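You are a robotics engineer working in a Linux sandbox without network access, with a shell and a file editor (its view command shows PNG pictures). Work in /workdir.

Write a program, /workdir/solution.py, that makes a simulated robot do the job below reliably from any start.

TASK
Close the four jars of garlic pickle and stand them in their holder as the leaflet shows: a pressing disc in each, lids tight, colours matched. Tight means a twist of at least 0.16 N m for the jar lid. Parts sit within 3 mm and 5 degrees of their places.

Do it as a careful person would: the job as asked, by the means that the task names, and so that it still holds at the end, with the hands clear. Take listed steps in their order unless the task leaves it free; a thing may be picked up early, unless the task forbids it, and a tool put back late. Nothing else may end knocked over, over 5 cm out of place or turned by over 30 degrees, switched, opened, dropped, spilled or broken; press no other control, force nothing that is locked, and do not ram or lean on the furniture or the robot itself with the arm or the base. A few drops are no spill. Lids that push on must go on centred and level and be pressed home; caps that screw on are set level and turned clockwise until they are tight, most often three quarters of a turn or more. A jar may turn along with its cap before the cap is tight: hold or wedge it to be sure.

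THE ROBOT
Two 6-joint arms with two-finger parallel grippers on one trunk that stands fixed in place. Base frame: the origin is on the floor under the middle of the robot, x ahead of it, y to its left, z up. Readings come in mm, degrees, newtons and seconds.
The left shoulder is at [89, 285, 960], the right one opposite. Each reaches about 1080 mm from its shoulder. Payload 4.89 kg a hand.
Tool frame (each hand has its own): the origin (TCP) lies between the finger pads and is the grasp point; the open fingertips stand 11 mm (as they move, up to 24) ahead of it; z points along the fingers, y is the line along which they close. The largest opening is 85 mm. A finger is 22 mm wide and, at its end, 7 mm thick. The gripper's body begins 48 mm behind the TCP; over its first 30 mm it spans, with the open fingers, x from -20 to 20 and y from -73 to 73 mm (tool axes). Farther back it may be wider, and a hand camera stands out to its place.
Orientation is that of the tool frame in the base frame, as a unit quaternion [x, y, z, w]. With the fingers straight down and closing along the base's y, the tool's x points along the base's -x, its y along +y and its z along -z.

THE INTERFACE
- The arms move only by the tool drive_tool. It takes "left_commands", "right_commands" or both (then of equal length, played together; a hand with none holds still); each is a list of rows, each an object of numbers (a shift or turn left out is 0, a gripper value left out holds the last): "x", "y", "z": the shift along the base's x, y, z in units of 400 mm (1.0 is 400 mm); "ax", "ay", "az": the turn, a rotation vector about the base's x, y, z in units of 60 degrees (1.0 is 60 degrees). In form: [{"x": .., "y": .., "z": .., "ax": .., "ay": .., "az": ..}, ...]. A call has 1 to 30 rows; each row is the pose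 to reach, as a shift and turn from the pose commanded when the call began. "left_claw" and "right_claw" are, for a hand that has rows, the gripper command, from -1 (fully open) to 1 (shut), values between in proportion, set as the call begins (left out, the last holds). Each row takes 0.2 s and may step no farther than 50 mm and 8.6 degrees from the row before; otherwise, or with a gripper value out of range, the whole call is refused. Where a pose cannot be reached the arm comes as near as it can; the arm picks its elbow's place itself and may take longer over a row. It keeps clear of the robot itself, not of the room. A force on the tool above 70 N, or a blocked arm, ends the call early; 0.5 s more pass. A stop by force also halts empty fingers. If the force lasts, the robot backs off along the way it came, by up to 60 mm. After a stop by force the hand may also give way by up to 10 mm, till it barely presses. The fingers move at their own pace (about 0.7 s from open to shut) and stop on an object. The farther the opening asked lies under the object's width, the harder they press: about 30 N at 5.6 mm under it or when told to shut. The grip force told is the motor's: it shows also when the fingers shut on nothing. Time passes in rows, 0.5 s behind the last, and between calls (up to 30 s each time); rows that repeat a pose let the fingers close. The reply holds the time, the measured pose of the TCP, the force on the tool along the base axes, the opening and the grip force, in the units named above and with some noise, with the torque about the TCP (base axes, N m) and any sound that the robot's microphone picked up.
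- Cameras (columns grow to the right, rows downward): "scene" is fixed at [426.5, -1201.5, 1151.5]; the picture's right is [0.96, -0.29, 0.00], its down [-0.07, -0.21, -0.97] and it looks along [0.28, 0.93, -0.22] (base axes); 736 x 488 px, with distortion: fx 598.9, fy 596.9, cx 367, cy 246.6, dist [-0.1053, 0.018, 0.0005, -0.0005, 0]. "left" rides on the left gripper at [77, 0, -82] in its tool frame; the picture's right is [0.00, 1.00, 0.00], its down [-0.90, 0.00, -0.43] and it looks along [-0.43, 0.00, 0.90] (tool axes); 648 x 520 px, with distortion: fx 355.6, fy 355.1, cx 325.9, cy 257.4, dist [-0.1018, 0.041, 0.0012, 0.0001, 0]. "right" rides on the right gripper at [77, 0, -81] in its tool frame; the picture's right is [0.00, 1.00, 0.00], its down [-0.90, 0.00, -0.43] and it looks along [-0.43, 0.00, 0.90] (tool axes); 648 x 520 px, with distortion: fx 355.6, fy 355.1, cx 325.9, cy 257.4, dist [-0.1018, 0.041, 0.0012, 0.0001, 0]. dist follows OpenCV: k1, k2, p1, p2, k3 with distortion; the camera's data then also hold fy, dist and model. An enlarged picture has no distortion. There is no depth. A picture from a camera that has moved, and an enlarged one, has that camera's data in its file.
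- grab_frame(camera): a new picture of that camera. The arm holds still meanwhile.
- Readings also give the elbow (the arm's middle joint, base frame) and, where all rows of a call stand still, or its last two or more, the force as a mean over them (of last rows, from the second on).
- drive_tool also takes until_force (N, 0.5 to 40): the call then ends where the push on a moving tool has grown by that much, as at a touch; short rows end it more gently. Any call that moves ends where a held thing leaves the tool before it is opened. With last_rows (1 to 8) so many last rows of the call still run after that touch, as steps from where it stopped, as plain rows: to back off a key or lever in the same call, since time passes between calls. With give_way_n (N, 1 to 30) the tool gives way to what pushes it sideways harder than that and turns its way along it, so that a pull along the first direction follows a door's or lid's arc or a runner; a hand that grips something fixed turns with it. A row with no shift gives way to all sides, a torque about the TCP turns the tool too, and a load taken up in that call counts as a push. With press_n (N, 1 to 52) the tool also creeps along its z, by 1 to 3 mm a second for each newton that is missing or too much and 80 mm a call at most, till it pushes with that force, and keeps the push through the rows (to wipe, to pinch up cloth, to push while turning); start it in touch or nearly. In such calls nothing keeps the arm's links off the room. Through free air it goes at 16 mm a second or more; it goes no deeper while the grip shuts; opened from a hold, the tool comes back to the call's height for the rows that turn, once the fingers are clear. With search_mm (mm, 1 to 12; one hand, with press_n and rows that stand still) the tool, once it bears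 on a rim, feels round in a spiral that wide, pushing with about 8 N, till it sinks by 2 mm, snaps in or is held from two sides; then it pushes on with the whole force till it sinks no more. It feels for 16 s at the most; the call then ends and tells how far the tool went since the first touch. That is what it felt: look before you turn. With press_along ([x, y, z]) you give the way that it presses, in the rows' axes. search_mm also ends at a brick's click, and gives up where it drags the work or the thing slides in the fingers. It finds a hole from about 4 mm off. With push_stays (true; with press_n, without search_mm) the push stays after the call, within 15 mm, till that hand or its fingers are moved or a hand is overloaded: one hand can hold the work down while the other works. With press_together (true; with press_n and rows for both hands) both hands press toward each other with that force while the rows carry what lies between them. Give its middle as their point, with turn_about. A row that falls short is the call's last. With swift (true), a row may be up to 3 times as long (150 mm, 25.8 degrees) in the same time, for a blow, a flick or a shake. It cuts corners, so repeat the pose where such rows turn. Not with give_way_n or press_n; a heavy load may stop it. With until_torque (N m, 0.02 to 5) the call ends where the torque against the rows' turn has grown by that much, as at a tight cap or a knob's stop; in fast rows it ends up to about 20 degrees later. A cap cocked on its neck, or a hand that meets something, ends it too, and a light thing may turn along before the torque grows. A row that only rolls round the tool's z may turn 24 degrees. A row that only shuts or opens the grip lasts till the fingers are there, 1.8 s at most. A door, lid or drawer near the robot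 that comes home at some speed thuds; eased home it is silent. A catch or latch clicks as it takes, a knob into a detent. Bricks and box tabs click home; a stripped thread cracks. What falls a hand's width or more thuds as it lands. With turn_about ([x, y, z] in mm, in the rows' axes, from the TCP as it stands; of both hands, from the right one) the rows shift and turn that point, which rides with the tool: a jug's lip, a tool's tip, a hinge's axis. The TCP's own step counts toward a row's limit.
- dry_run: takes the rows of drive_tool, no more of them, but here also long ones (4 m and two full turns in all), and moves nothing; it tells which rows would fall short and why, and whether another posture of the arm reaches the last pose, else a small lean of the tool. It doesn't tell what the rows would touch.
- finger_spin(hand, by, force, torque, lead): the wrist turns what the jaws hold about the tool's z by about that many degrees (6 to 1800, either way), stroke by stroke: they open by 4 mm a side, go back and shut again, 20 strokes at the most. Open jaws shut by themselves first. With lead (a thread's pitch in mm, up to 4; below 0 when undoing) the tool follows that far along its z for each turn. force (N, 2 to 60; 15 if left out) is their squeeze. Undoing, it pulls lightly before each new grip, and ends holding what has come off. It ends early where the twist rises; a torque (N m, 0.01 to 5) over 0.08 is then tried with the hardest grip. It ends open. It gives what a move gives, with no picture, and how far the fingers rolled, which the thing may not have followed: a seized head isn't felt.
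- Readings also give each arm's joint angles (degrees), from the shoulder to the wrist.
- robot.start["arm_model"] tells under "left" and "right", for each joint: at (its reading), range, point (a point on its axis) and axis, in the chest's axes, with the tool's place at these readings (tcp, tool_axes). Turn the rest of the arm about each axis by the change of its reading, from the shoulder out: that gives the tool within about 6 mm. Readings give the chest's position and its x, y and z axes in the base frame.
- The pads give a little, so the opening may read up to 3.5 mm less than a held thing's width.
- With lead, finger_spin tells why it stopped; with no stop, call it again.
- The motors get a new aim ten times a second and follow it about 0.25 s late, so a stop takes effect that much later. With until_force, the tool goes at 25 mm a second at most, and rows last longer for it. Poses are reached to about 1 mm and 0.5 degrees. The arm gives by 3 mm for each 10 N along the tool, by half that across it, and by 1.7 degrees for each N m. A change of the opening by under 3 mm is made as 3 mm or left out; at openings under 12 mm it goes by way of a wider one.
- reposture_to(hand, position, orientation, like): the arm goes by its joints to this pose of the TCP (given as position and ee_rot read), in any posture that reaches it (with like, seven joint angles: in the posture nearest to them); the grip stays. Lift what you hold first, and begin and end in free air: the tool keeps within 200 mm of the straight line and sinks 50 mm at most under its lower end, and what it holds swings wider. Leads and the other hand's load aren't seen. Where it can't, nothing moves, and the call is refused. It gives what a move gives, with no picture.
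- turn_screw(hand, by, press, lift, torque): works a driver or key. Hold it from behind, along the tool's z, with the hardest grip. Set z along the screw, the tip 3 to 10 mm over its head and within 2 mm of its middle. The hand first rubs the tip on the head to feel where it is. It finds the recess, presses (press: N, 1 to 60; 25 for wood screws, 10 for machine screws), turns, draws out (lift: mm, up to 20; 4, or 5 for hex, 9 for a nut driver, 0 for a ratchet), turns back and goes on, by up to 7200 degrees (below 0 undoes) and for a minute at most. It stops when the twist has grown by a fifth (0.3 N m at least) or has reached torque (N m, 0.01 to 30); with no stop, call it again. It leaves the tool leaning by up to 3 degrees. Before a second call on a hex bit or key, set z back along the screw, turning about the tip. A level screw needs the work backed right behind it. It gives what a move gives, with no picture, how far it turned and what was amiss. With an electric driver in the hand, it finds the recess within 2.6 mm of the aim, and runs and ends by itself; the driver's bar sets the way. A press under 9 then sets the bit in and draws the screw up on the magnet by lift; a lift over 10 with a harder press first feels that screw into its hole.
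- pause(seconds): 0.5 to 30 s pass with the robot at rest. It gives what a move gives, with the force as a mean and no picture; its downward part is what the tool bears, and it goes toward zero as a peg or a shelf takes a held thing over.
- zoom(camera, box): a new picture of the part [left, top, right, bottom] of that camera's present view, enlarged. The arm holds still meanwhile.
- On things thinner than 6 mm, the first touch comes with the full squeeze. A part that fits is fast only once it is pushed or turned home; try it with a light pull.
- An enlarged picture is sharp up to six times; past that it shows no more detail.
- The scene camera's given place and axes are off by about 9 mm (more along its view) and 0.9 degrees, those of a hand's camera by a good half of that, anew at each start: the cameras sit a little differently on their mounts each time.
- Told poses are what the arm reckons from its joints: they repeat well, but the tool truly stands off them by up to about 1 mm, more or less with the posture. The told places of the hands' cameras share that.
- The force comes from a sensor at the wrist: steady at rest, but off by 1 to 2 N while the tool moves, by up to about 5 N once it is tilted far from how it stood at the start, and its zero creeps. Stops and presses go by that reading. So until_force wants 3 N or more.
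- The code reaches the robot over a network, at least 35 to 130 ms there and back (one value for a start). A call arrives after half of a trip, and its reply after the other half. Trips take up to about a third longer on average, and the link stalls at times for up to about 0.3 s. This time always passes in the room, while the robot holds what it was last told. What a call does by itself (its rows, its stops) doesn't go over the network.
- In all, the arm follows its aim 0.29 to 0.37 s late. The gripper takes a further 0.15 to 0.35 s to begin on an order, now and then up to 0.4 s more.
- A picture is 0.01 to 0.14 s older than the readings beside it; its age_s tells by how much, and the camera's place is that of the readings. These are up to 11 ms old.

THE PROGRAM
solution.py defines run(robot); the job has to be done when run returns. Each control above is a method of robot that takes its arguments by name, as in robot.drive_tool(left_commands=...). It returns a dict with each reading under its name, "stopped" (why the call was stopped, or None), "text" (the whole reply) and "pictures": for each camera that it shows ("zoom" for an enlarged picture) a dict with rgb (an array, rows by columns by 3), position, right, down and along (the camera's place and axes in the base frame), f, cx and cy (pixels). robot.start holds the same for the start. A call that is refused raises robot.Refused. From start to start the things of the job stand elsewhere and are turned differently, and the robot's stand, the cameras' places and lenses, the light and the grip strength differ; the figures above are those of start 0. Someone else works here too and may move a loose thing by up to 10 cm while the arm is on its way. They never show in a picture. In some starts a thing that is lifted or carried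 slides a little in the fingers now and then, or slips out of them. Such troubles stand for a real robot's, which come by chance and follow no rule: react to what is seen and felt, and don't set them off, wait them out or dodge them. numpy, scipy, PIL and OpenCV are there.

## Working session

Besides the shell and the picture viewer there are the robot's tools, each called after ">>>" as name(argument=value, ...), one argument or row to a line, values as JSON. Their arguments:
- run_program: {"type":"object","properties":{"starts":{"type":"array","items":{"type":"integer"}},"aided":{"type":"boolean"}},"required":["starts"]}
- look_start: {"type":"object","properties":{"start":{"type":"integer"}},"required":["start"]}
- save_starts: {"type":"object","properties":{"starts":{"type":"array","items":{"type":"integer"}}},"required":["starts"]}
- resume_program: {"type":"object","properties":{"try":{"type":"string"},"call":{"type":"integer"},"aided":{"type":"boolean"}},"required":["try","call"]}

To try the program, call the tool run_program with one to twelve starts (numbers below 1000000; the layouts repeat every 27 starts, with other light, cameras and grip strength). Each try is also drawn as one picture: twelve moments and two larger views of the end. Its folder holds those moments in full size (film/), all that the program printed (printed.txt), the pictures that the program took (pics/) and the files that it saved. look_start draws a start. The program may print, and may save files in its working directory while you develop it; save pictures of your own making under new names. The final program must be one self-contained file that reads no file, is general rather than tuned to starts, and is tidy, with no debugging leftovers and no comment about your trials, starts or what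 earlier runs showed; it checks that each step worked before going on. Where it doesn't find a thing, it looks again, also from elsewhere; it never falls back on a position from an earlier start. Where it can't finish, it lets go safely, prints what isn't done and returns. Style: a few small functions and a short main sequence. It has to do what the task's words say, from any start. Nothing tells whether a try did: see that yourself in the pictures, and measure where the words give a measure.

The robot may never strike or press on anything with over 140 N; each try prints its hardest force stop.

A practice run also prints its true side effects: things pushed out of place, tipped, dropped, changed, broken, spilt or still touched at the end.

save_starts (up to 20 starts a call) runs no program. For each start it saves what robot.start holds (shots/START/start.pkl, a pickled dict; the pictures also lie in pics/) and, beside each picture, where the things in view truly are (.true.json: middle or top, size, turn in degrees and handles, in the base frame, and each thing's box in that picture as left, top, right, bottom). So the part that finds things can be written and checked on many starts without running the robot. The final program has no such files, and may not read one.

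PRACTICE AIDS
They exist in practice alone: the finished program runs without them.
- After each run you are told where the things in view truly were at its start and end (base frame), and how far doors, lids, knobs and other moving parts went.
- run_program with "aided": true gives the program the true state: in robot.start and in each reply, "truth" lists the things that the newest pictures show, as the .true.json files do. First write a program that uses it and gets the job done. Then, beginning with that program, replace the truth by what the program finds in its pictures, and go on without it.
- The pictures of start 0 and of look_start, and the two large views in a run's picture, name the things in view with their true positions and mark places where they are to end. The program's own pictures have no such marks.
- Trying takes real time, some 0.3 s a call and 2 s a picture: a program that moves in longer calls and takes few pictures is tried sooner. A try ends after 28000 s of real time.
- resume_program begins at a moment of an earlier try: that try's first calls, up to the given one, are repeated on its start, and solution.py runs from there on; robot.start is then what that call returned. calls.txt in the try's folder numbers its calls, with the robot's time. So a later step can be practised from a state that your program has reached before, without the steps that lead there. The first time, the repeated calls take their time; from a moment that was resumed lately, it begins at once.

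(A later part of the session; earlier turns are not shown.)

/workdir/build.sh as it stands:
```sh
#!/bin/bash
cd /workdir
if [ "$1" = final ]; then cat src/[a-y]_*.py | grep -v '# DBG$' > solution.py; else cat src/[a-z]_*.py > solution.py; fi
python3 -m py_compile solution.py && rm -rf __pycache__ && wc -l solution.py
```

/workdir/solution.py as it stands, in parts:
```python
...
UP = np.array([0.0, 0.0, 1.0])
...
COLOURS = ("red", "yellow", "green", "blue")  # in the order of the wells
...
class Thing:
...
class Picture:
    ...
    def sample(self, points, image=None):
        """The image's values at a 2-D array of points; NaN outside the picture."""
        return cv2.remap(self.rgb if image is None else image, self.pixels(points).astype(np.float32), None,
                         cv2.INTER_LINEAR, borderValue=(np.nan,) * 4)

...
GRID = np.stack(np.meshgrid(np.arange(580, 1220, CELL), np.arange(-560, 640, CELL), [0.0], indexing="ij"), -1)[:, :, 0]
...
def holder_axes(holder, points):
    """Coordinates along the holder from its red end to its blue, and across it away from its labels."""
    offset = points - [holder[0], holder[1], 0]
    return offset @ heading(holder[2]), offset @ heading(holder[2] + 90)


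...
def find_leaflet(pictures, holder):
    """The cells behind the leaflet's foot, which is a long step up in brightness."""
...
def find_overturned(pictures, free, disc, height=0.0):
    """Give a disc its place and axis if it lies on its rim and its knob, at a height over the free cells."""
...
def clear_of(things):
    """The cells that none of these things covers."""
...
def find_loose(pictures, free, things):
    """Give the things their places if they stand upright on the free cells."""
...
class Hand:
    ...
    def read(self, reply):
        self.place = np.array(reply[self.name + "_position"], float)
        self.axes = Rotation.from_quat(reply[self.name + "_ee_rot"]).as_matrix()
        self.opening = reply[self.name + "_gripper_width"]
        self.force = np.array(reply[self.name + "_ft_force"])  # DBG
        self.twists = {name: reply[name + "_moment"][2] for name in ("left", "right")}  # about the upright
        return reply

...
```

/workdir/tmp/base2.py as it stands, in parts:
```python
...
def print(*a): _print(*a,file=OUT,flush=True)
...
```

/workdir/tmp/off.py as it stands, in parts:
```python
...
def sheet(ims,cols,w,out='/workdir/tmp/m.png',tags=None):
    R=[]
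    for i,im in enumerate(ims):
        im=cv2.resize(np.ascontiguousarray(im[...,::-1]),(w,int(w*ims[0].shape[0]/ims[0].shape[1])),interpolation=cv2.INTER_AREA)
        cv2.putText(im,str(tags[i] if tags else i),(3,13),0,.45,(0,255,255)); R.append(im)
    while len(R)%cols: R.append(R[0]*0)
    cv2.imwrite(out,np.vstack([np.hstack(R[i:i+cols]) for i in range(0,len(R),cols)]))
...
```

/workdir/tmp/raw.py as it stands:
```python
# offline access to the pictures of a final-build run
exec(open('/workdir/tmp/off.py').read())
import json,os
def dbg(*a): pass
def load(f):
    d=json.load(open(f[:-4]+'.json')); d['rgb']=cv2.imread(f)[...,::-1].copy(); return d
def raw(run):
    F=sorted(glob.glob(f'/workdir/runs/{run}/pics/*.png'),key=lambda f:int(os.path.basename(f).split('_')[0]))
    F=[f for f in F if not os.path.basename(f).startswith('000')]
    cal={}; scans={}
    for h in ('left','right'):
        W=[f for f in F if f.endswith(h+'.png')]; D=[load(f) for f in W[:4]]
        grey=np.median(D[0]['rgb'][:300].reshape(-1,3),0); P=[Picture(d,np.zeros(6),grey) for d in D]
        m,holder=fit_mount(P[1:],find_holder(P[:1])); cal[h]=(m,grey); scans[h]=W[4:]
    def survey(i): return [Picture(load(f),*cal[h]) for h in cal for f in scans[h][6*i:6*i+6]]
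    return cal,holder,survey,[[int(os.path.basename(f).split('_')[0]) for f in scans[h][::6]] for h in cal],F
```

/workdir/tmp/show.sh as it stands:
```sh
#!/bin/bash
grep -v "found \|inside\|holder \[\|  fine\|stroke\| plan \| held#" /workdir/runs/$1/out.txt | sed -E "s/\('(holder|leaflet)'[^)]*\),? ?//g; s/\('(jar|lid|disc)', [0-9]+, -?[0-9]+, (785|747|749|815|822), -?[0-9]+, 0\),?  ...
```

>>> resume_program(
  try="043_start200",
  call=1230,
  aided=true,
)

```text
start 200: the program ran to its end; ended at 3058 s after 711 calls; force stops 0; side effects: none; picture: runs/044_start200/film.png
truly, at the start (base frame, mm): wooden jar holder middle [855.0, 57.0, 752.0], turned -91.0 degrees; pickle jar middle [763.0, -171.0, 779.0], turned -100.0 degrees; pressing disc middle [761.0, -339.0, 749.0], turned -75.0 degrees; pickle jar middle [739.0, 274.0, 779.0], turned -97.0 degrees; pressing disc middle [819.0, 365.0, 749.0], turned -89.0 degrees; pickle jar middle [734.0, 163.0, 779.0], turned -57.0 degrees; pressing disc middle [1017.0, -231.0, 749.0], turned -125.0 degrees; pickle jar middle [773.0, -264.0, 779.0], turned -97.0 degrees; pressing disc middle [949.0, 467.0, 749.0], turned -99.0 degrees; jar lid middle [959.0, 232.0, 747.0], turned -88.0 degrees; jar lid middle [884.0, -245.0, 747.0], turned -105.0 degrees; jar lid middle [992.0, -111.0, 747.0], turned -90.0 degrees; jar lid middle [943.0, 338.0, 747.0], turned -85.0 degrees
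truly, at the end (base frame, mm): wooden jar holder middle [860.0, 55.0, 752.0], turned -89.0 degrees; pickle jar middle [865.0, 163.0, 785.0], turned -14.0 degrees; pressing disc middle [871.0, -54.0, 815.0], turned -78.0 degrees; pickle jar middle [866.0, 91.0, 785.0], turned 16.0 degrees; pressing disc middle [865.0, 91.0, 815.0], turned 41.0 degrees; pickle jar middle [868.0, 18.0, 785.0], turned 132.0 degrees; pressing disc middle [868.0, 17.0, 815.0], turned 84.0 degrees; pickle jar middle [870.0, -53.0, 785.0], turned -100.0 degrees; pressing disc middle [865.0, 163.0, 815.0], turned -37.0 degrees; jar lid middle [865.0, 163.0, 822.0], turned -107.0 degrees; jar lid middle [866.0, 91.0, 822.0], turned -133.0 degrees; jar lid middle [868.0, 18.0, 822.0], turned -20.0 degrees; jar lid middle [870.0, -53.0, 822.0], turned 73.0 degrees; leaflet middle [1185.0, 149.0, 873.0], turned -97.0 degrees
Setback: dropped on purpose.
Setback: dropped on purpose.
Setback: dropped on purpose.
```

```bash
cd /workdir; tmp/show.sh $(ls runs | tail -1) | grep -v "survey#\|packed jar\|fallen? .* 0\.[0-4]" | awk '!/look#/ || / s 0\.[0-7]/' | head -70; ./build.sh final
```

```text
1918 == add_lid blue
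1924 == tighten red
1942 DROP red capped jar (0, 0)
1946 ! left call 41 {'heard': 'thud'}
1951 SETBACK dropped on purpose
1951 truth [('jar', 611, -56, 766, -33, 90), ('lid', 589, -89, 766, 147, 90), ('lid', 867, 92, 826, 92, 0), ('lid', 868, 19, 826, 137, 0), ('lid', 869, -54, 826, 76, 0)]
1976 fallen? red capped jar 0.91 [614.7 -48.7 766.9] [58. 82. 0.] [ 6. 84.]
1976 == set_upright red
1976 righting red capped jar 60.5 left [-130. -35. 180.] 55.16973969302592
2015 righted [670.5 29.9 788.9] [ 0.9 -4.9 -0.8]
2047 == tighten red
2073 hold [-0.1 0.2 0.5] 51.7 [-1.4 0.9 0. ]
2194 == stand red
2218 down red closed jar [0.2 0.2 0. ] [-0.2 -3.1 -0.1]
2223 == tighten yellow
2236 DROP yellow capped jar (130, 60)
2244 SETBACK dropped on purpose
2244 truth [('jar', 705, 76, 766, -85, 90), ('lid', 665, 72, 766, 95, 90), ('lid', 868, 19, 826, 137, 0), ('lid', 869, -54, 826, 76, 0), ]
2269 fallen? yellow capped jar 0.78 [712.6 76.5 765.2] [-100. -8. 0.] [73. 0.]
2269 == set_upright yellow
2269 righting yellow capped jar 59.0 left [-180. -35. 180.] 54.71939435063939
2312 righted [669.8 29.4 788.2] [ 0.6 -4.1 -3. ]
2343 == tighten yellow
2369 hold [ 0.1 -0.2 -0.1] 51.7 [-1.1 1. 0.6]
2490 == stand yellow
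2514 down yellow closed jar [ 0. 0.1 -0.1] [-0.3 -3.7 -1.1]
2518 == tighten green
2537 DROP green capped jar (170, 0)
2540 ! right call 405 {'heard': 'thud'}
2545 SETBACK dropped on purpose
2545 truth [('jar', 840, 31, 803, -106, 0), ('disc', 840, 30, 833, -157, 0), ('lid', 840, 31, 844, 102, 0), ('lid', 870, -54, 826, 76, 0), ]
2574 perched? green capped jar 0.99 [840. 30. 850.] [-28.6 11. 104. ]
2574 == set_upright green
2574 righting green capped jar 28.6 left [-240. 0. 180.] 12.908634034099606
2623 righted [670.2 29.5 796.4] [-0.3 -1.8 -2.9]
2654 == tighten green
2680 down green capped jar [-0. -0.2 -0. ] [ 1. -4.4 -0.5]
2705 hold [ 0.4 0.1 -0.2] 52.1 [-1.9 0.2 0.6]
2822 == stand green
2850 down green closed jar [ 0.3 -0.4 0.3] [-1.9 1.2 1.2]
2855 == tighten blue
2875 down blue capped jar [-0.2 -0. 0.1] [-1.2 1.1 -1.7]
2904 hold [ 0.3 -0.3 -0.4] 51.7 [-1.2 1.3 0.7]
3024 == stand blue
3053 down blue closed jar [ 0. 0.3 -0.1] [-0.7 1.4 0.8]
3058 truth []
3058 end; calls 711 real 1866
1024 solution.py
```

```bash
cd /workdir; ./build.sh final; cp solution.py tmp/final_045.py; cp -r src tmp/src_045; md5sum solution.py; awk 'length>120{print FILENAME": "FNR}' solution.py; grep -n "dbg\|DBG\|truth\|open(" solution.py; python3 - <<'E'
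import ast,re,builtins
s=open('/workdir/solution.py').read(); t=ast.parse(s)
names=[n.name for n in ast.walk(t) if isinstance(n,(ast.FunctionDef,ast.ClassDef))]
top=[x.id for n in t.body if isinstance(n,ast.Assign) for g in n.targets for x in ast.walk(g) if isinstance(x,ast.Name)]
top+=[a.asname or a.name for n in t.body if isinstance(n,(ast.Import,ast.ImportFrom)) for a in n.names]
print('unused',[n for n in set(names+top) if len(re.findall(r'\b'+n+r'\b',s))<2])
for f in ast.walk(t):
    if isinstance(f,ast.FunctionDef):
        st={x.id for x in ast.walk(f) if isinstance(x,ast.Name) and isinstance(x.ctx,ast.Store)}|{a.arg for a in f.args.args}
        ld={x.id for x in ast.walk(f) if isinstance(x,ast.Name) and isinstance(x.ctx,ast.Load)}
        if st-ld-{'_','self'}: print(f.name,st-ld)
known=set(names+top)|set(dir(builtins))|{x.id for x in ast.walk(t) if isinstance(x,ast.Name) and isinstance(x.ctx,ast.Store)}|{x.arg for x in ast.walk(t) if isinstance(x,ast.arg)}|{'setback'}
print('undefined',{x.id for x in ast.walk(t) if isinstance(x,ast.Name)}-known)
E
sed -n '/    def survey/,/    def obstacles/p' solution.py
```

```text
1024 solution.py
1cbaae0e95bd9a3085657beb5891a63c  solution.py
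unused ['run', '__str__']
undefined set()
    def survey(self, shift):
        """Look over the whole table with both hands, from places that are shifted by so much."""
        pictures = []
        for hand in self.hands:
            if not hand.mount.any():
                self.calibrate(hand)
            pictures += self.scan(hand, shift)
        holder = find_holder(pictures)
        if holder is not None and abs(wells_of(holder) - wells_of(self.holder)).max() > 6:
            self.holder = holder
        for jar in self.jars:
            if jar.seated:
                jar.place = self.well(jar.colour).place
        self.leaflet = find_leaflet(pictures, self.holder)
        things = [thing for thing in self.things.values() if not thing.seated]
        for thing in things:
            thing.place, thing.axis, thing.doubtful = None, None, False
        dropped_in = self.locate_in_jars(pictures)
        self.locate(pictures, [thing for thing in things if thing not in dropped_in])
        self.surveyed, self.missed = True, None

    def locate_in_jars(self, pictures):
        """The discs that have dropped into their jars. One that a close look has missed there lies overturned."""
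        found = []
        for jar in self.jars:
            if jar.kind == "jar" and shows_disc(pictures, jar):
                found.append(self.things["disc", jar.colour])
                if is_near(jar.place, self.missed, 6):
                    find_overturned(pictures, cells_near(jar.place, 9), found[-1], jar.place[2] + PICKLE_LEVEL - TABLE)
        return found

    def locate(self, pictures, things):
        """Find things on the table, whether they stand or have fallen over."""
        along, across = holder_axes(self.holder, GRID)
        table = cv2.dilate(np.uint8(self.leaflet), np.ones((15, 15))) == 0
        free = table & ((abs(along) > 160) | (abs(across + 8) > 56))
        for thing in things:
            if thing.kind.endswith("jar"):
                find_fallen(pictures, table, thing)
        find_loose(pictures, free & clear_of(things), [thing for thing in things if thing.place is None])
        for thing in things:
            if thing.kind == "disc" and (thing.place is None or is_near(thing.place, self.missed, 6)):
                thing.place = None
                find_overturned(pictures, free & clear_of(things), thing)
            elif thing.kind in ("capped jar", "closed jar") and thing.place is None:
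                find_perched(pictures, self.well(thing.colour).place, thing)
            elif thing.kind == "lid" and thing.place is None:
                if is_near(self.well(thing.colour).place, self.missed, 15):  # so it has not dropped onto its jar
                    find_stray(pictures, table, thing)
            elif thing.kind == "lid" and shows_inside(pictures, thing):
                thing.place, thing.axis = thing.place + thing.shape.height * UP, -UP

    def obstacles(self, exempt):
```

>>> run_program(
  starts=[212,213,214,215,216,217,218,219,220,221,222,223],
  aided=false,
)

```text
start 212: the program ran to its end; ended at 1369 s after 784 calls; force stops 0; side effects: none; picture: runs/045_start212/film.png
truly, at the start (base frame, mm): wooden jar holder middle [879.0, 45.0, 752.0], turned -77.0 degrees; pickle jar middle [852.0, -162.0, 779.0], turned -114.0 degrees; pressing disc middle [965.0, -269.0, 749.0], turned -97.0 degrees; pickle jar middle [797.0, 340.0, 779.0], turned -87.0 degrees; pressing disc middle [848.0, 450.0, 749.0], turned -78.0 degrees; pickle jar middle [754.0, 242.0, 779.0], turned -99.0 degrees; pressing disc middle [905.0, -292.0, 749.0], turned -100.0 degrees; pickle jar middle [724.0, -156.0, 779.0], turned -113.0 degrees; pressing disc middle [897.0, 356.0, 749.0], turned -67.0 degrees; jar lid middle [898.0, 269.0, 747.0], turned -106.0 degrees; jar lid middle [1046.0, -152.0, 747.0], turned -86.0 degrees; jar lid middle [949.0, -180.0, 747.0], turned -88.0 degrees; jar lid middle [987.0, 380.0, 747.0], turned -89.0 degrees
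truly, at the end (base frame, mm): wooden jar holder middle [879.0, 46.0, 752.0], turned -77.0 degrees; pickle jar middle [863.0, 154.0, 785.0], turned -115.0 degrees; pressing disc middle [897.0, 13.0, 815.0], turned -97.0 degrees; pickle jar middle [878.0, 83.0, 785.0], turned -98.0 degrees; pressing disc middle [863.0, 154.0, 815.0], turned -79.0 degrees; pickle jar middle [896.0, 13.0, 785.0], turned -107.0 degrees; pressing disc middle [912.0, -57.0, 815.0], turned -101.0 degrees; pickle jar middle [911.0, -58.0, 785.0], turned -98.0 degrees; pressing disc middle [878.0, 84.0, 815.0], turned -69.0 degrees; jar lid middle [863.0, 154.0, 822.0], turned -107.0 degrees; jar lid middle [878.0, 83.0, 822.0], turned -72.0 degrees; jar lid middle [896.0, 13.0, 822.0], turned -88.0 degrees; jar lid middle [911.0, -58.0, 822.0], turned -89.0 degrees

start 213: the program ran to its end; ended at 1475 s after 899 calls; force stops 0; side effects: none; picture: runs/045_start213/film.png
truly, at the start (base frame, mm): wooden jar holder middle [908.0, 55.0, 752.0], turned -101.0 degrees; pickle jar middle [735.0, -159.0, 779.0], turned -130.0 degrees; pressing disc middle [843.0, -323.0, 749.0], turned -93.0 degrees; pickle jar middle [759.0, 337.0, 779.0], turned -104.0 degrees; pressing disc middle [865.0, 458.0, 749.0], turned -93.0 degrees; pickle jar middle [778.0, 165.0, 779.0], turned -82.0 degrees; pressing disc middle [827.0, -262.0, 749.0], turned -125.0 degrees; pickle jar middle [862.0, -177.0, 779.0], turned -91.0 degrees; pressing disc middle [925.0, 455.0, 749.0], turned -81.0 degrees; jar lid middle [971.0, 264.0, 747.0], turned -110.0 degrees; jar lid middle [922.0, -262.0, 747.0], turned -96.0 degrees; jar lid middle [963.0, -169.0, 747.0], turned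 -113.0 degrees; jar lid middle [870.0, 339.0, 747.0], turned -81.0 degrees
truly, at the end (base frame, mm): wooden jar holder middle [905.0, 54.0, 752.0], turned -101.0 degrees; pickle jar middle [933.0, 158.0, 785.0], turned -138.0 degrees; pressing disc middle [891.0, -55.0, 815.0], turned -95.0 degrees; pickle jar middle [919.0, 87.0, 785.0], turned -137.0 degrees; pressing disc middle [932.0, 158.0, 815.0], turned -100.0 degrees; pickle jar middle [906.0, 16.0, 785.0], turned -115.0 degrees; pressing disc middle [906.0, 17.0, 815.0], turned -134.0 degrees; pickle jar middle [892.0, -54.0, 785.0], turned -93.0 degrees; pressing disc middle [919.0, 87.0, 815.0], turned -82.0 degrees; jar lid middle [933.0, 158.0, 822.0], turned -118.0 degrees; jar lid middle [919.0, 87.0, 822.0], turned -98.0 degrees; jar lid middle [906.0, 16.0, 822.0], turned -123.0 degrees; jar lid middle [892.0, -54.0, 822.0], turned -90.0 degrees

start 214: the program ran to its end; ended at 1240 s after 747 calls; force stops 0; side effects: none; picture: runs/045_start214/film.png
truly, at the start (base frame, mm): wooden jar holder middle [863.0, 54.0, 752.0], turned -82.0 degrees; pickle jar middle [802.0, -154.0, 779.0], turned -142.0 degrees; pressing disc middle [768.0, -338.0, 749.0], turned -77.0 degrees; pickle jar middle [782.0, 252.0, 779.0], turned -89.0 degrees; pressing disc middle [768.0, 380.0, 749.0], turned -121.0 degrees; pickle jar middle [863.0, 282.0, 779.0], turned -101.0 degrees; pressing disc middle [880.0, -296.0, 749.0], turned -57.0 degrees; pickle jar middle [765.0, -266.0, 779.0], turned -70.0 degrees; pressing disc middle [836.0, 366.0, 749.0], turned -91.0 degrees; jar lid middle [946.0, 250.0, 747.0], turned -92.0 degrees; jar lid middle [1015.0, -263.0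, 747.0], turned -88.0 degrees; jar lid middle [884.0, -209.0, 747.0], turned -82.0 degrees; jar lid middle [975.0, 335.0, 747.0], turned -98.0 degrees
truly, at the end (base frame, mm): wooden jar holder middle [864.0, 54.0, 752.0], turned -82.0 degrees; pickle jar middle [857.0, 162.0, 785.0], turned -143.0 degrees; pressing disc middle [885.0, -52.0, 815.0], turned -78.0 degrees; pickle jar middle [866.0, 91.0, 785.0], turned -114.0 degrees; pressing disc middle [858.0, 163.0, 815.0], turned -122.0 degrees; pickle jar middle [876.0, 19.0, 785.0], turned -110.0 degrees; pressing disc middle [877.0, 19.0, 815.0], turned -58.0 degrees; pickle jar middle [886.0, -52.0, 785.0], turned -62.0 degrees; pressing disc middle [866.0, 90.0, 815.0], turned -100.0 degrees; jar lid middle [857.0, 162.0, 822.0], turned -93.0 degrees; jar lid middle [866.0, 91.0, 822.0], turned -97.0 degrees; jar lid middle [876.0, 19.0, 822.0], turned -84.0 degrees; jar lid middle [886.0, -52.0, 822.0], turned -98.0 degrees

start 215: the program ran to its end; ended at 1438 s after 896 calls; force stops 0; side effects: none; picture: runs/045_start215/film.png
truly, at the start (base frame, mm): wooden jar holder middle [863.0, 51.0, 752.0], turned -111.0 degrees; pickle jar middle [757.0, -174.0, 779.0], turned -126.0 degrees; pressing disc middle [828.0, -312.0, 749.0], turned -106.0 degrees; pickle jar middle [725.0, 273.0, 779.0], turned -107.0 degrees; pressing disc middle [831.0, 366.0, 749.0], turned -71.0 degrees; pickle jar middle [851.0, 281.0, 779.0], turned -113.0 degrees; pressing disc middle [908.0, -274.0, 749.0], turned -111.0 degrees; pickle jar middle [858.0, -203.0, 779.0], turned -95.0 degrees; pressing disc middle [903.0, 466.0, 749.0], turned -70.0 degrees; jar lid middle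 [938.0, 265.0, 747.0], turned -93.0 degrees; jar lid middle [1021.0, -203.0, 747.0], turned -105.0 degrees; jar lid middle [930.0, -179.0, 747.0], turned -83.0 degrees; jar lid middle [931.0, 360.0, 747.0], turned -92.0 degrees
truly, at the end (base frame, mm): wooden jar holder middle [866.0, 54.0, 752.0], turned -111.0 degrees; pickle jar middle [913.0, 152.0, 785.0], turned -126.0 degrees; pressing disc middle [834.0, -49.0, 815.0], turned -112.0 degrees; pickle jar middle [887.0, 86.0, 785.0], turned -83.0 degrees; pickle jar middle [861.0, 18.0, 785.0], turned -154.0 degrees; pickle jar middle [834.0, -48.0, 785.0], turned -101.0 degrees; jar lid middle [913.0, 152.0, 822.0], turned -94.0 degrees; jar lid middle [887.0, 86.0, 822.0], turned -106.0 degrees; jar lid middle [861.0, 18.0, 822.0], turned -85.0 degrees; jar lid middle [834.0, -48.0, 822.0], turned -111.0 degrees
Setback: the left hand did not get there: stopped in row 5 (left hand): the held thing left the tool; the commanded pose is now the measured one.
Setback: the blue lid does not go down.

start 216: the program ran to its end; ended at 1503 s after 978 calls; force stops 0; side effects: none; picture: runs/045_start216/film.png
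truly, at the start (base frame, mm): wooden jar holder middle [899.0, 45.0, 752.0], turned -94.0 degrees; pickle jar middle [789.0, -88.0, 779.0], turned -95.0 degrees; pressing disc middle [811.0, -347.0, 749.0], turned -118.0 degrees; pickle jar middle [739.0, 257.0, 779.0], turned -74.0 degrees; pressing disc middle [972.0, 351.0, 749.0], turned -110.0 degrees; pickle jar middle [776.0, 137.0, 779.0], turned -104.0 degrees; pressing disc middle [862.0, -267.0, 749.0], turned -116.0 degrees; pickle jar middle [792.0, -264.0, 779.0], turned -93.0 degrees; pressing disc middle [1000.0, 417.0, 749.0], turned -121.0 degrees; jar lid middle [870.0, 257.0, 747.0], turned -84.0 degrees; jar lid middle [996.0, -278.0, 747.0], turned -76.0 degrees; jar lid middle [888.0, -181.0, 747.0], turned -98.0 degrees; jar lid middle [867.0, 335.0, 747.0], turned -103.0 degrees
truly, at the end (base frame, mm): wooden jar holder middle [900.0, 46.0, 752.0], turned -94.0 degrees; pickle jar middle [916.0, 153.0, 785.0], turned -96.0 degrees; pressing disc middle [901.0, -64.0, 815.0], turned -116.0 degrees; pickle jar middle [911.0, 80.0, 785.0], turned -98.0 degrees; pressing disc middle [911.0, 80.0, 815.0], turned -110.0 degrees; pickle jar middle [906.0, 10.0, 785.0], turned -128.0 degrees; pressing disc middle [906.0, 8.0, 815.0], turned -120.0 degrees; pickle jar middle [901.0, -64.0, 785.0], turned -90.0 degrees; pressing disc middle [917.0, 153.0, 815.0], turned -123.0 degrees; jar lid middle [916.0, 153.0, 822.0], turned -85.0 degrees; jar lid middle [911.0, 80.0, 822.0], turned -76.0 degrees; jar lid middle [906.0, 10.0, 822.0], turned -105.0 degrees; jar lid middle [901.0, -64.0, 822.0], turned -101.0 degrees
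Setback: the green lid is not where it should be.

start 217: the program ran to its end; ended at 1278 s after 877 calls; force stops 0; side effects: pickle disc red on the floor; picture: runs/045_start217/film.png
truly, at the start (base frame, mm): wooden jar holder middle [907.0, 49.0, 752.0], turned -102.0 degrees; pickle jar middle [750.0, -73.0, 779.0], turned -113.0 degrees; pressing disc middle [792.0, -355.0, 749.0], turned -107.0 degrees; pickle jar middle [775.0, 326.0, 779.0], turned -64.0 degrees; pressing disc middle [788.0, 415.0, 749.0], turned -70.0 degrees; pickle jar middle [767.0, 191.0, 779.0], turned -98.0 degrees; pressing disc middle [957.0, -341.0, 749.0], turned -91.0 degrees; pickle jar middle [795.0, -200.0, 779.0], turned -81.0 degrees; pressing disc middle [880.0, 457.0, 749.0], turned -110.0 degrees; jar lid middle [867.0, 281.0, 747.0], turned -92.0 degrees; jar lid middle [928.0, -262.0, 747.0], turned -90.0 degrees; jar lid middle [889.0, -188.0, 747.0], turned -113.0 degrees; jar lid middle [951.0, 285.0, 747.0], turned -84.0 degrees
truly, at the end (base frame, mm): wooden jar holder middle [905.0, 49.0, 752.0], turned -102.0 degrees; pickle jar middle [934.0, 152.0, 785.0], turned -111.0 degrees; pressing disc middle [295.0, -676.0, 9.0], turned 141.0 degrees; pickle jar middle [919.0, 82.0, 785.0], turned -96.0 degrees; pressing disc middle [918.0, 82.0, 815.0], turned -80.0 degrees; pickle jar middle [905.0, 12.0, 785.0], turned -130.0 degrees; pressing disc middle [904.0, 12.0, 815.0], turned -99.0 degrees; pickle jar middle [890.0, -59.0, 785.0], turned -82.0 degrees; pressing disc middle [934.0, 153.0, 815.0], turned -108.0 degrees; jar lid middle [867.0, 281.0, 747.0], turned -92.0 degrees; jar lid middle [928.0, -262.0,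 747.0], turned -90.0 degrees; jar lid middle [889.0, -188.0, 747.0], turned -113.0 degrees; jar lid middle [951.0, 285.0, 747.0], turned -84.0 degrees
Setback: the right hand did not get there: stopped in row 3 (right hand): the held thing left the tool; the commanded pose is now the measured one.
Setback: the right hand did not get there: stopped in row 6 (right hand): the held thing left the tool; the commanded pose is now the measured one.
Setback: the blue disc is not where it should be.
Setback: the right hand did not get there: stopped in row 9 (right hand): the held thing left the tool; the commanded pose is now the measured one.
Setback: the blue disc is not where it should be.
Setback: the blue disc is not where it should be.
Setback: the blue disc is not where it should be.
Setback: the blue disc is not where it should be.
Setback: the blue disc is not where it should be.
Setback: the blue disc is not where it should be.
Setback: the blue disc is not where it should be.
Setback: the blue disc is not where it should be.
Setback: the blue disc is not where it should be.
Setback: the blue disc is not where it should be.
Setback: the blue disc is not where it should be.
Setback: the blue disc is not where it should be.
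Setback: the blue disc is not where it should be.
Setback: the blue disc is not where it should be.
Setback: the blue disc is not where it should be.
Setback: the blue disc is not where it should be.
Setback: the blue disc is not where it should be.
Setback: the blue disc is not where it should be.
Setback: the blue disc is not where it should be.
Setback: the blue disc is not where it should be.
Not done: the red jar lacks a lid.
Not done: the yellow jar lacks a lid.
Not done: the green jar lacks a lid.
Not done: the blue jar lacks a disc and a lid.

start 218: the program ran to its end; ended at 1464 s after 877 calls; force stops 0; side effects: none; picture: runs/045_start218/film.png
truly, at the start (base frame, mm): wooden jar holder middle [888.0, 54.0, 752.0], turned -108.0 degrees; pickle jar middle [863.0, -151.0, 779.0], turned -105.0 degrees; pressing disc middle [789.0, -327.0, 749.0], turned -77.0 degrees; pickle jar middle [766.0, 264.0, 779.0], turned -66.0 degrees; pressing disc middle [783.0, 423.0, 749.0], turned -67.0 degrees; pickle jar middle [875.0, 291.0, 779.0], turned -99.0 degrees; pressing disc middle [972.0, -303.0, 749.0], turned -106.0 degrees; pickle jar middle [751.0, -254.0, 779.0], turned -100.0 degrees; pressing disc middle [904.0, 469.0, 749.0], turned -124.0 degrees; jar lid middle [950.0, 256.0, 747.0], turned -98.0 degrees; jar lid middle [848.0, -238.0, 747.0], turned -107.0 degrees; jar lid middle [985.0, -172.0, 747.0], turned -110.0 degrees; jar lid middle [957.0, 347.0, 747.0], turned -114.0 degrees
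truly, at the end (base frame, mm): wooden jar holder middle [889.0, 54.0, 752.0], turned -108.0 degrees; pickle jar middle [930.0, 154.0, 785.0], turned -109.0 degrees; pressing disc middle [865.0, -51.0, 815.0], turned -78.0 degrees; pickle jar middle [908.0, 85.0, 785.0], turned -106.0 degrees; pressing disc middle [908.0, 84.0, 815.0], turned -48.0 degrees; pickle jar middle [886.0, 17.0, 785.0], turned -139.0 degrees; pressing disc middle [886.0, 17.0, 815.0], turned -107.0 degrees; pickle jar middle [864.0, -52.0, 785.0], turned -102.0 degrees; pressing disc middle [929.0, 154.0, 815.0], turned -128.0 degrees; jar lid middle [930.0, 154.0, 822.0], turned -98.0 degrees; jar lid middle [908.0, 85.0, 822.0], turned -107.0 degrees; jar lid middle [886.0, 17.0, 822.0], turned -110.0 degrees; jar lid middle [864.0, -52.0, 822.0], turned -121.0 degrees
Setback: the left hand did not get there: stopped in row 6 (left hand): the held thing left the tool; the commanded pose is now the measured one.
Setback: the red lid does not go down.

start 219: the program ran to its end; ended at 1265 s after 782 calls; force stops 0; side effects: none; picture: runs/045_start219/film.png
truly, at the start (base frame, mm): wooden jar holder middle [909.0, 57.0, 752.0], turned -104.0 degrees; pickle jar middle [769.0, -56.0, 779.0], turned -111.0 degrees; pressing disc middle [853.0, -335.0, 749.0], turned -105.0 degrees; pickle jar middle [782.0, 255.0, 779.0], turned -100.0 degrees; pressing disc middle [744.0, 355.0, 749.0], turned -76.0 degrees; pickle jar middle [778.0, 173.0, 779.0], turned -104.0 degrees; pressing disc middle [923.0, -311.0, 749.0], turned -82.0 degrees; pickle jar middle [856.0, -236.0, 779.0], turned -107.0 degrees; pressing disc middle [884.0, 409.0, 749.0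], turned -120.0 degrees; jar lid middle [902.0, 262.0, 747.0], turned -91.0 degrees; jar lid middle [1052.0, -139.0, 747.0], turned -96.0 degrees; jar lid middle [938.0, -208.0, 747.0], turned -82.0 degrees; jar lid middle [946.0, 329.0, 747.0], turned -92.0 degrees
truly, at the end (base frame, mm): wooden jar holder middle [911.0, 57.0, 752.0], turned -104.0 degrees; pickle jar middle [946.0, 160.0, 785.0], turned -113.0 degrees; pressing disc middle [893.0, -47.0, 815.0], turned -108.0 degrees; pickle jar middle [929.0, 90.0, 785.0], turned -132.0 degrees; pressing disc middle [930.0, 90.0, 815.0], turned -79.0 degrees; pickle jar middle [910.0, 20.0, 785.0], turned -138.0 degrees; pickle jar middle [893.0, -49.0, 785.0], turned -109.0 degrees; jar lid middle [946.0, 160.0, 822.0], turned -94.0 degrees; jar lid middle [929.0, 90.0, 822.0], turned -98.0 degrees; jar lid middle [910.0, 20.0, 822.0], turned -83.0 degrees; jar lid middle [893.0, -49.0, 822.0], turned -102.0 degrees
Setback: the yellow disc is not where it should be.

start 220: the program ran to its end; ended at 1265 s after 764 calls; force stops 0; side effects: none; picture: runs/045_start220/film.png
truly, at the start (base frame, mm): wooden jar holder middle [885.0, 61.0, 752.0], turned -90.0 degrees; pickle jar middle [874.0, -156.0, 779.0], turned -92.0 degrees; pressing disc middle [846.0, -229.0, 749.0], turned -119.0 degrees; pickle jar middle [775.0, 275.0, 779.0], turned -82.0 degrees; pressing disc middle [756.0, 418.0, 749.0], turned -91.0 degrees; pickle jar middle [733.0, 132.0, 779.0], turned -120.0 degrees; pressing disc middle [976.0, -359.0, 749.0], turned -122.0 degrees; pickle jar middle [771.0, -262.0, 779.0], turned -40.0 degrees; pressing disc middle [934.0, 431.0, 749.0],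 turned -101.0 degrees; jar lid middle [929.0, 262.0, 747.0], turned -120.0 degrees; jar lid middle [956.0, -243.0, 747.0], turned -70.0 degrees; jar lid middle [1015.0, -81.0, 747.0], turned -112.0 degrees; jar lid middle [1009.0, 358.0, 747.0], turned -66.0 degrees
truly, at the end (base frame, mm): wooden jar holder middle [885.0, 61.0, 752.0], turned -90.0 degrees; pressing disc middle [893.0, 23.0, 815.0], turned -119.0 degrees; pickle jar middle [892.0, 97.0, 785.0], turned -106.0 degrees; pressing disc middle [893.0, 97.0, 815.0], turned -92.0 degrees; pickle jar middle [892.0, 24.0, 785.0], turned -148.0 degrees; pressing disc middle [894.0, -46.0, 815.0], turned -127.0 degrees; pickle jar middle [893.0, -47.0, 785.0], turned -45.0 degrees; pressing disc middle [894.0, 167.0, 815.0], turned -102.0 degrees; jar lid middle [893.0, 168.0, 822.0], turned -120.0 degrees; jar lid middle [892.0, 97.0, 822.0], turned -70.0 degrees; jar lid middle [892.0, 24.0, 822.0], turned -110.0 degrees; jar lid middle [893.0, -47.0, 822.0], turned -71.0 degrees

start 221: the program ran to its end; ended at 1574 s after 914 calls; force stops 0; side effects: none; picture: runs/045_start221/film.png
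truly, at the start (base frame, mm): wooden jar holder middle [838.0, 58.0, 752.0], turned -99.0 degrees; pickle jar middle [773.0, -177.0, 779.0], turned -143.0 degrees; pressing disc middle [791.0, -335.0, 749.0], turned -120.0 degrees; pickle jar middle [773.0, 291.0, 779.0], turned -70.0 degrees; pressing disc middle [774.0, 397.0, 749.0], turned -108.0 degrees; pickle jar middle [869.0, 299.0, 779.0], turned -104.0 degrees; pressing disc middle [931.0, -342.0, 749.0], turned -86.0 degrees; pickle jar middle [869.0, -252.0, 779.0], turned -86.0 degrees; pressing disc middle [901.0, 415.0, 749.0], turned -91.0 degrees; jar lid middle [953.0, 255.0, 747.0], turned -90.0 degrees; jar lid middle [866.0, -155.0, 747.0], turned -53.0 degrees; jar lid middle [971.0, -174.0, 747.0], turned -75.0 degrees; jar lid middle [992.0, 375.0, 747.0], turned -72.0 degrees
truly, at the end (base frame, mm): wooden jar holder middle [838.0, 58.0, 752.0], turned -99.0 degrees; pickle jar middle [861.0, 163.0, 785.0], turned -144.0 degrees; pressing disc middle [841.0, 20.0, 815.0], turned -122.0 degrees; pickle jar middle [850.0, 92.0, 785.0], turned -171.0 degrees; pressing disc middle [851.0, 91.0, 815.0], turned -81.0 degrees; pickle jar middle [841.0, 20.0, 785.0], turned -136.0 degrees; pressing disc middle [829.0, -49.0, 815.0], turned -92.0 degrees; pickle jar middle [830.0, -50.0, 785.0], turned -87.0 degrees; pressing disc middle [862.0, 162.0, 815.0], turned -92.0 degrees; jar lid middle [861.0, 163.0, 822.0], turned -91.0 degrees; jar lid middle [850.0, 92.0, 822.0], turned -122.0 degrees; jar lid middle [841.0, 20.0, 822.0], turned -76.0 degrees; jar lid middle [830.0, -50.0, 822.0], turned -73.0 degrees
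Setback: the left hand did not get there: stopped in row 5 (left hand): the held thing left the tool; the commanded pose is now the measured one.
Setback: the yellow closed jar is not where it should be.
Setback: the yellow closed jar is not between the fingers.

start 222: the program ran to its end; ended at 1264 s after 775 calls; force stops 0; side effects: none; picture: runs/045_start222/film.png
truly, at the start (base frame, mm): wooden jar holder middle [890.0, 58.0, 752.0], turned -85.0 degrees; pickle jar middle [746.0, -97.0, 779.0], turned -127.0 degrees; pressing disc middle [753.0, -311.0, 749.0], turned -61.0 degrees; pickle jar middle [744.0, 365.0, 779.0], turned -81.0 degrees; pressing disc middle [807.0, 443.0, 749.0], turned -86.0 degrees; pickle jar middle [852.0, 264.0, 779.0], turned -75.0 degrees; pressing disc middle [861.0, -374.0, 749.0], turned -127.0 degrees; pickle jar middle [834.0, -249.0, 779.0], turned -65.0 degrees; pressing disc middle [867.0, 446.0, 749.0], turned -80.0 degrees; jar lid middle [938.0, 268.0, 747.0], turned -105.0 degrees; jar lid middle [1067.0, -130.0, 747.0], turned -63.0 degrees; jar lid middle [955.0, -187.0, 747.0], turned -55.0 degrees; jar lid middle [973.0, 356.0, 747.0], turned -104.0 degrees
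truly, at the end (base frame, mm): wooden jar holder middle [892.0, 59.0, 752.0], turned -84.0 degrees; pickle jar middle [890.0, 167.0, 785.0], turned -127.0 degrees; pressing disc middle [904.0, 25.0, 815.0], turned -62.0 degrees; pickle jar middle [897.0, 96.0, 785.0], turned -97.0 degrees; pressing disc middle [898.0, 97.0, 815.0], turned -86.0 degrees; pickle jar middle [904.0, 25.0, 785.0], turned -92.0 degrees; pressing disc middle [911.0, -47.0, 815.0], turned -137.0 degrees; pickle jar middle [911.0, -48.0, 785.0], turned -68.0 degrees; pressing disc middle [890.0, 168.0, 815.0], turned -80.0 degrees; jar lid middle [890.0, 167.0, 822.0], turned -105.0 degrees; jar lid middle [897.0, 96.0, 822.0], turned -47.0 degrees; jar lid middle [904.0, 25.0, 822.0], turned -56.0 degrees; jar lid middle [911.0, -48.0, 822.0], turned -113.0 degrees
Setback: the green jar is not where it should be.

start 223: the program ran to its end; ended at 1216 s after 754 calls; force stops 0; side effects: none; picture: runs/045_start223/film.png
truly, at the start (base frame, mm): wooden jar holder middle [867.0, 46.0, 752.0], turned -83.0 degrees; pickle jar middle [860.0, -160.0, 779.0], turned -110.0 degrees; pressing disc middle [836.0, -348.0, 749.0], turned -102.0 degrees; pickle jar middle [729.0, 351.0, 779.0], turned -107.0 degrees; pressing disc middle [847.0, 469.0, 749.0], turned -103.0 degrees; pickle jar middle [790.0, 265.0, 779.0], turned -119.0 degrees; pressing disc middle [949.0, -317.0, 749.0], turned -123.0 degrees; pickle jar middle [762.0, -275.0, 779.0], turned -47.0 degrees; pressing disc middle [819.0, 341.0, 749.0], turned -73.0 degrees; jar lid middle [982.0, 138.0, 747.0], turned -73.0 degrees; jar lid middle [859.0, -261.0, 747.0], turned -91.0 degrees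; jar lid middle [951.0, -205.0, 747.0], turned -96.0 degrees; jar lid middle [952.0, 250.0, 747.0], turned -92.0 degrees
truly, at the end (base frame, mm): wooden jar holder middle [867.0, 45.0, 752.0], turned -83.0 degrees; pickle jar middle [863.0, 154.0, 785.0], turned -110.0 degrees; pressing disc middle [888.0, -61.0, 815.0], turned -111.0 degrees; pickle jar middle [871.0, 81.0, 785.0], turned -124.0 degrees; pressing disc middle [863.0, 154.0, 815.0], turned -104.0 degrees; pickle jar middle [879.0, 10.0, 785.0], turned -135.0 degrees; pickle jar middle [888.0, -62.0, 785.0], turned -48.0 degrees; pressing disc middle [871.0, 81.0, 815.0], turned -75.0 degrees; jar lid middle [863.0, 154.0, 822.0], turned -74.0 degrees; jar lid middle [871.0, 81.0, 822.0], turned -93.0 degrees; jar lid middle [879.0, 10.0, 822.0], turned -96.0 degrees; jar lid middle [888.0, -62.0, 822.0], turned -101.0 degrees
```

```bash
cd /workdir; md5sum solution.py; cat > tmp/t52.py <<'E'
exec(open('/workdir/tmp/raw.py').read())
import warnings; warnings.simplefilter('ignore')
def dbg(*a): print('   ',*a)
cal,holder,survey,idx,F=raw('045_start217'); print(holder,[x[:7] for x in idx])
ims=[]
for i in (1,2,3,4):
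    P=survey(i); im=np.nan_to_num(np.nanmedian([p.sample(GRID+748*UP) for p in P],0))*140
    ims.append(np.clip(im,0,255).astype(np.uint8)[::-1,::-1])
    lf=find_leaflet(P,holder); along, across = holder_axes(holder, GRID)
    free = (cv2.dilate(np.uint8(lf), np.ones((15, 15))) == 0) & ((abs(along) > 160) | (abs(across + 8) > 56))
    things=[Thing('disc',c) for c in COLOURS]+[Thing('lid',c) for c in COLOURS]; print(i)
    d=dbg; dbg=lambda *a: d(*a) if a[1]=='white' else None; find_loose(P,free,things); dbg=d
    find_overturned(P,free&clear_of(things),Thing('disc','x'))
sheet(ims,2,750)
print([os.path.basename(f)[:-9] for f in F if 'zoom' in f][36:66])
E
python3 tmp/t52.py; sed -n 195,400p runs/045_start217/calls.txt | awk '{printf "%s", substr($4,1,1); if($1%10==0) printf "(%s:%d) ", $1,$2}'
```

```text
1cbaae0e95bd9a3085657beb5891a63c  solution.py
[ 915.39   46.58 -102.07] [[17, 225, 287, 319, 363, 392, 422], [46, 239, 300, 332, 376, 406, 435]]
1
      found white [ 960. -346.] 1.0
      found white [ 792. -356.] 1.0
      overturned? 0.18 [ 894.8 -305.6  754.5] [ 60. -33. -64.]
2
      found white [ 770. -356.] 0.82
      overturned? 0.15 [ 755.6 -333.4  754.5] [ 31. -54. -64.]
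3
      overturned? 0.68 [ 766.  -354.2  754.5] [ 75.  -4. -64.]
4
      overturned? 0.12 [824.  -74.  754.5] [ 64.   1. -64.]
['199', '201', '208', '212', '217', '253', '258', '261', '263', '265', '272', '275', '279', '314', '389', '418', '448', '477', '506', '535', '564', '593', '621', '650', '679', '708', '737', '765', '794', '823']
gdgdgd(200:309) gddgdgdgdg(210:320) dgdgddzddd(220:338) zddzdzdzdd(230:353) dddzddzddd(240:367) zddddddgdg(250:379) dgdgdgdgdd(260:392) gdgdgdgdgd(270:402) gddzdddgdg(280:418) dgdgdgdgdd(290:431) gdgdgdgdgd(300:441) gddddddddd(310:473) ddddddddgd(320:497) gdgdgdgdgd(330:507) dgdgdgdgdg(340:518) dgdzddgdgd(350:538) gdgdgdgddg(360:549) dgdgdgdgdg(370:559) dzddgdgdgd(380:579) gdgdgddgdg(390:590) dgdgdgdgdz(400:607) 
```

View /workdir/tmp/m.png

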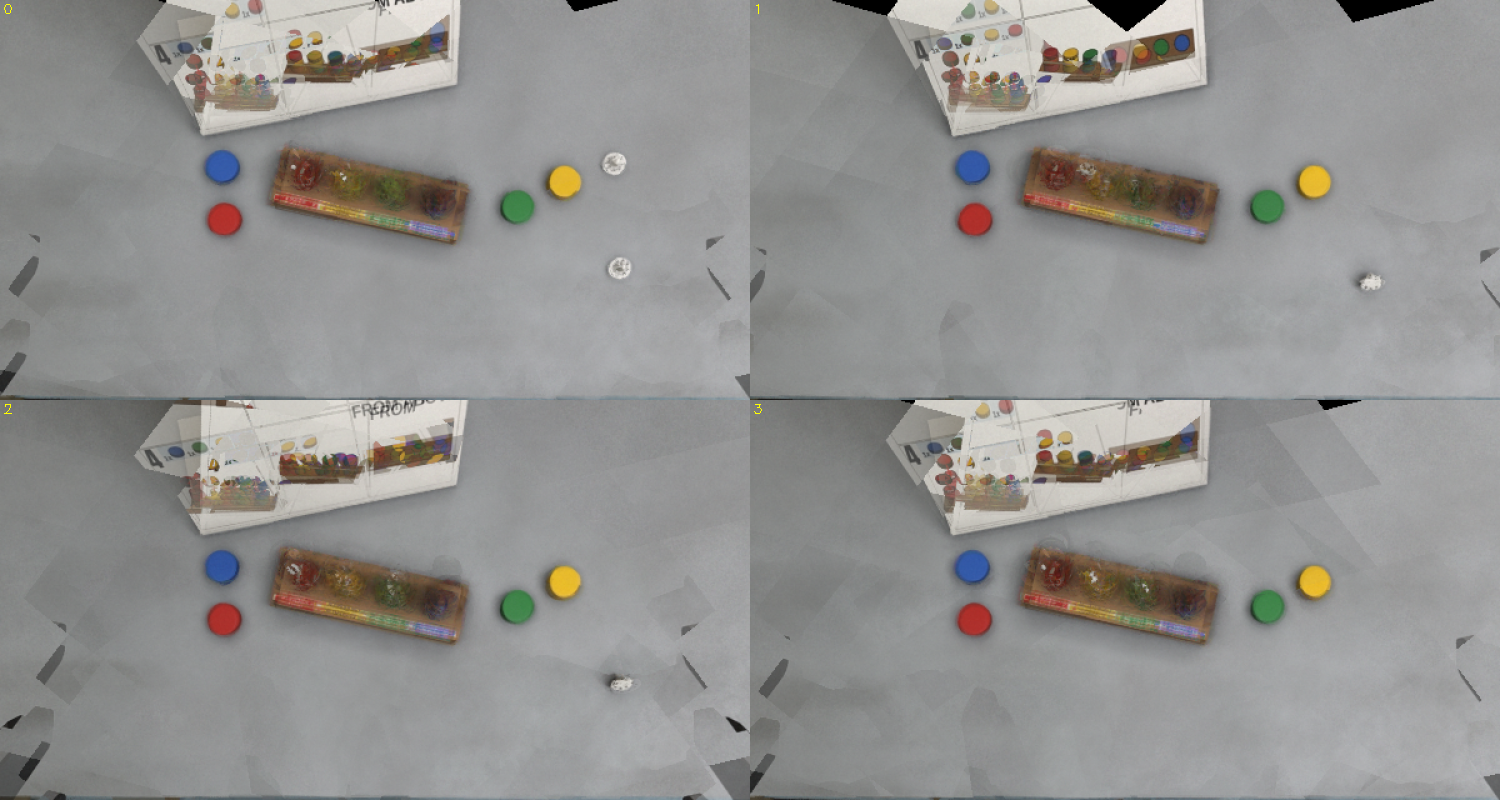

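```bash
cd /workdir; md5sum solution.py tmp/final_045.py; ls; ls runs 2>/dev/null | tail -30; cat tmp/pv.py
```

```text
1cbaae0e95bd9a3085657beb5891a63c  solution.py
1cbaae0e95bd9a3085657beb5891a63c  tmp/final_045.py
build.sh
pics
runs
shots
solution.py
src
start0
tmp
035_start203
035_start204
035_start205
035_start206
035_start207
035_start208
035_start209
035_start210
035_start211
036_start204
037_start204
038_start204
039_start204
040_start204
041_start204
042_start200
043_start200
044_start200
045_start212
045_start213
045_start214
045_start215
045_start216
045_start217
045_start218
045_start219
045_start220
045_start221
045_start222
045_start223
import sys,cv2,numpy as np,glob
run=sys.argv[1]; cols=int(sys.argv[2]); w=int(sys.argv[3]); R=[]
for n in sys.argv[4:]:
    f=glob.glob(f'/workdir/runs/{run}/pics/{int(n):03d}_*.png')[0]; im=cv2.imread(f); im=cv2.resize(im,(w,int(w*0.8)),interpolation=cv2.INTER_AREA); cv2.putText(im,n,(3,14),0,.5,(0,255,255)); R.append(im)
while len(R)%cols: R.append(R[0]*0)
cv2.imwrite('/workdir/tmp/m.png',np.vstack([np.hstack(R[i:i+cols]) for i in range(0,len(R),cols)]))
```

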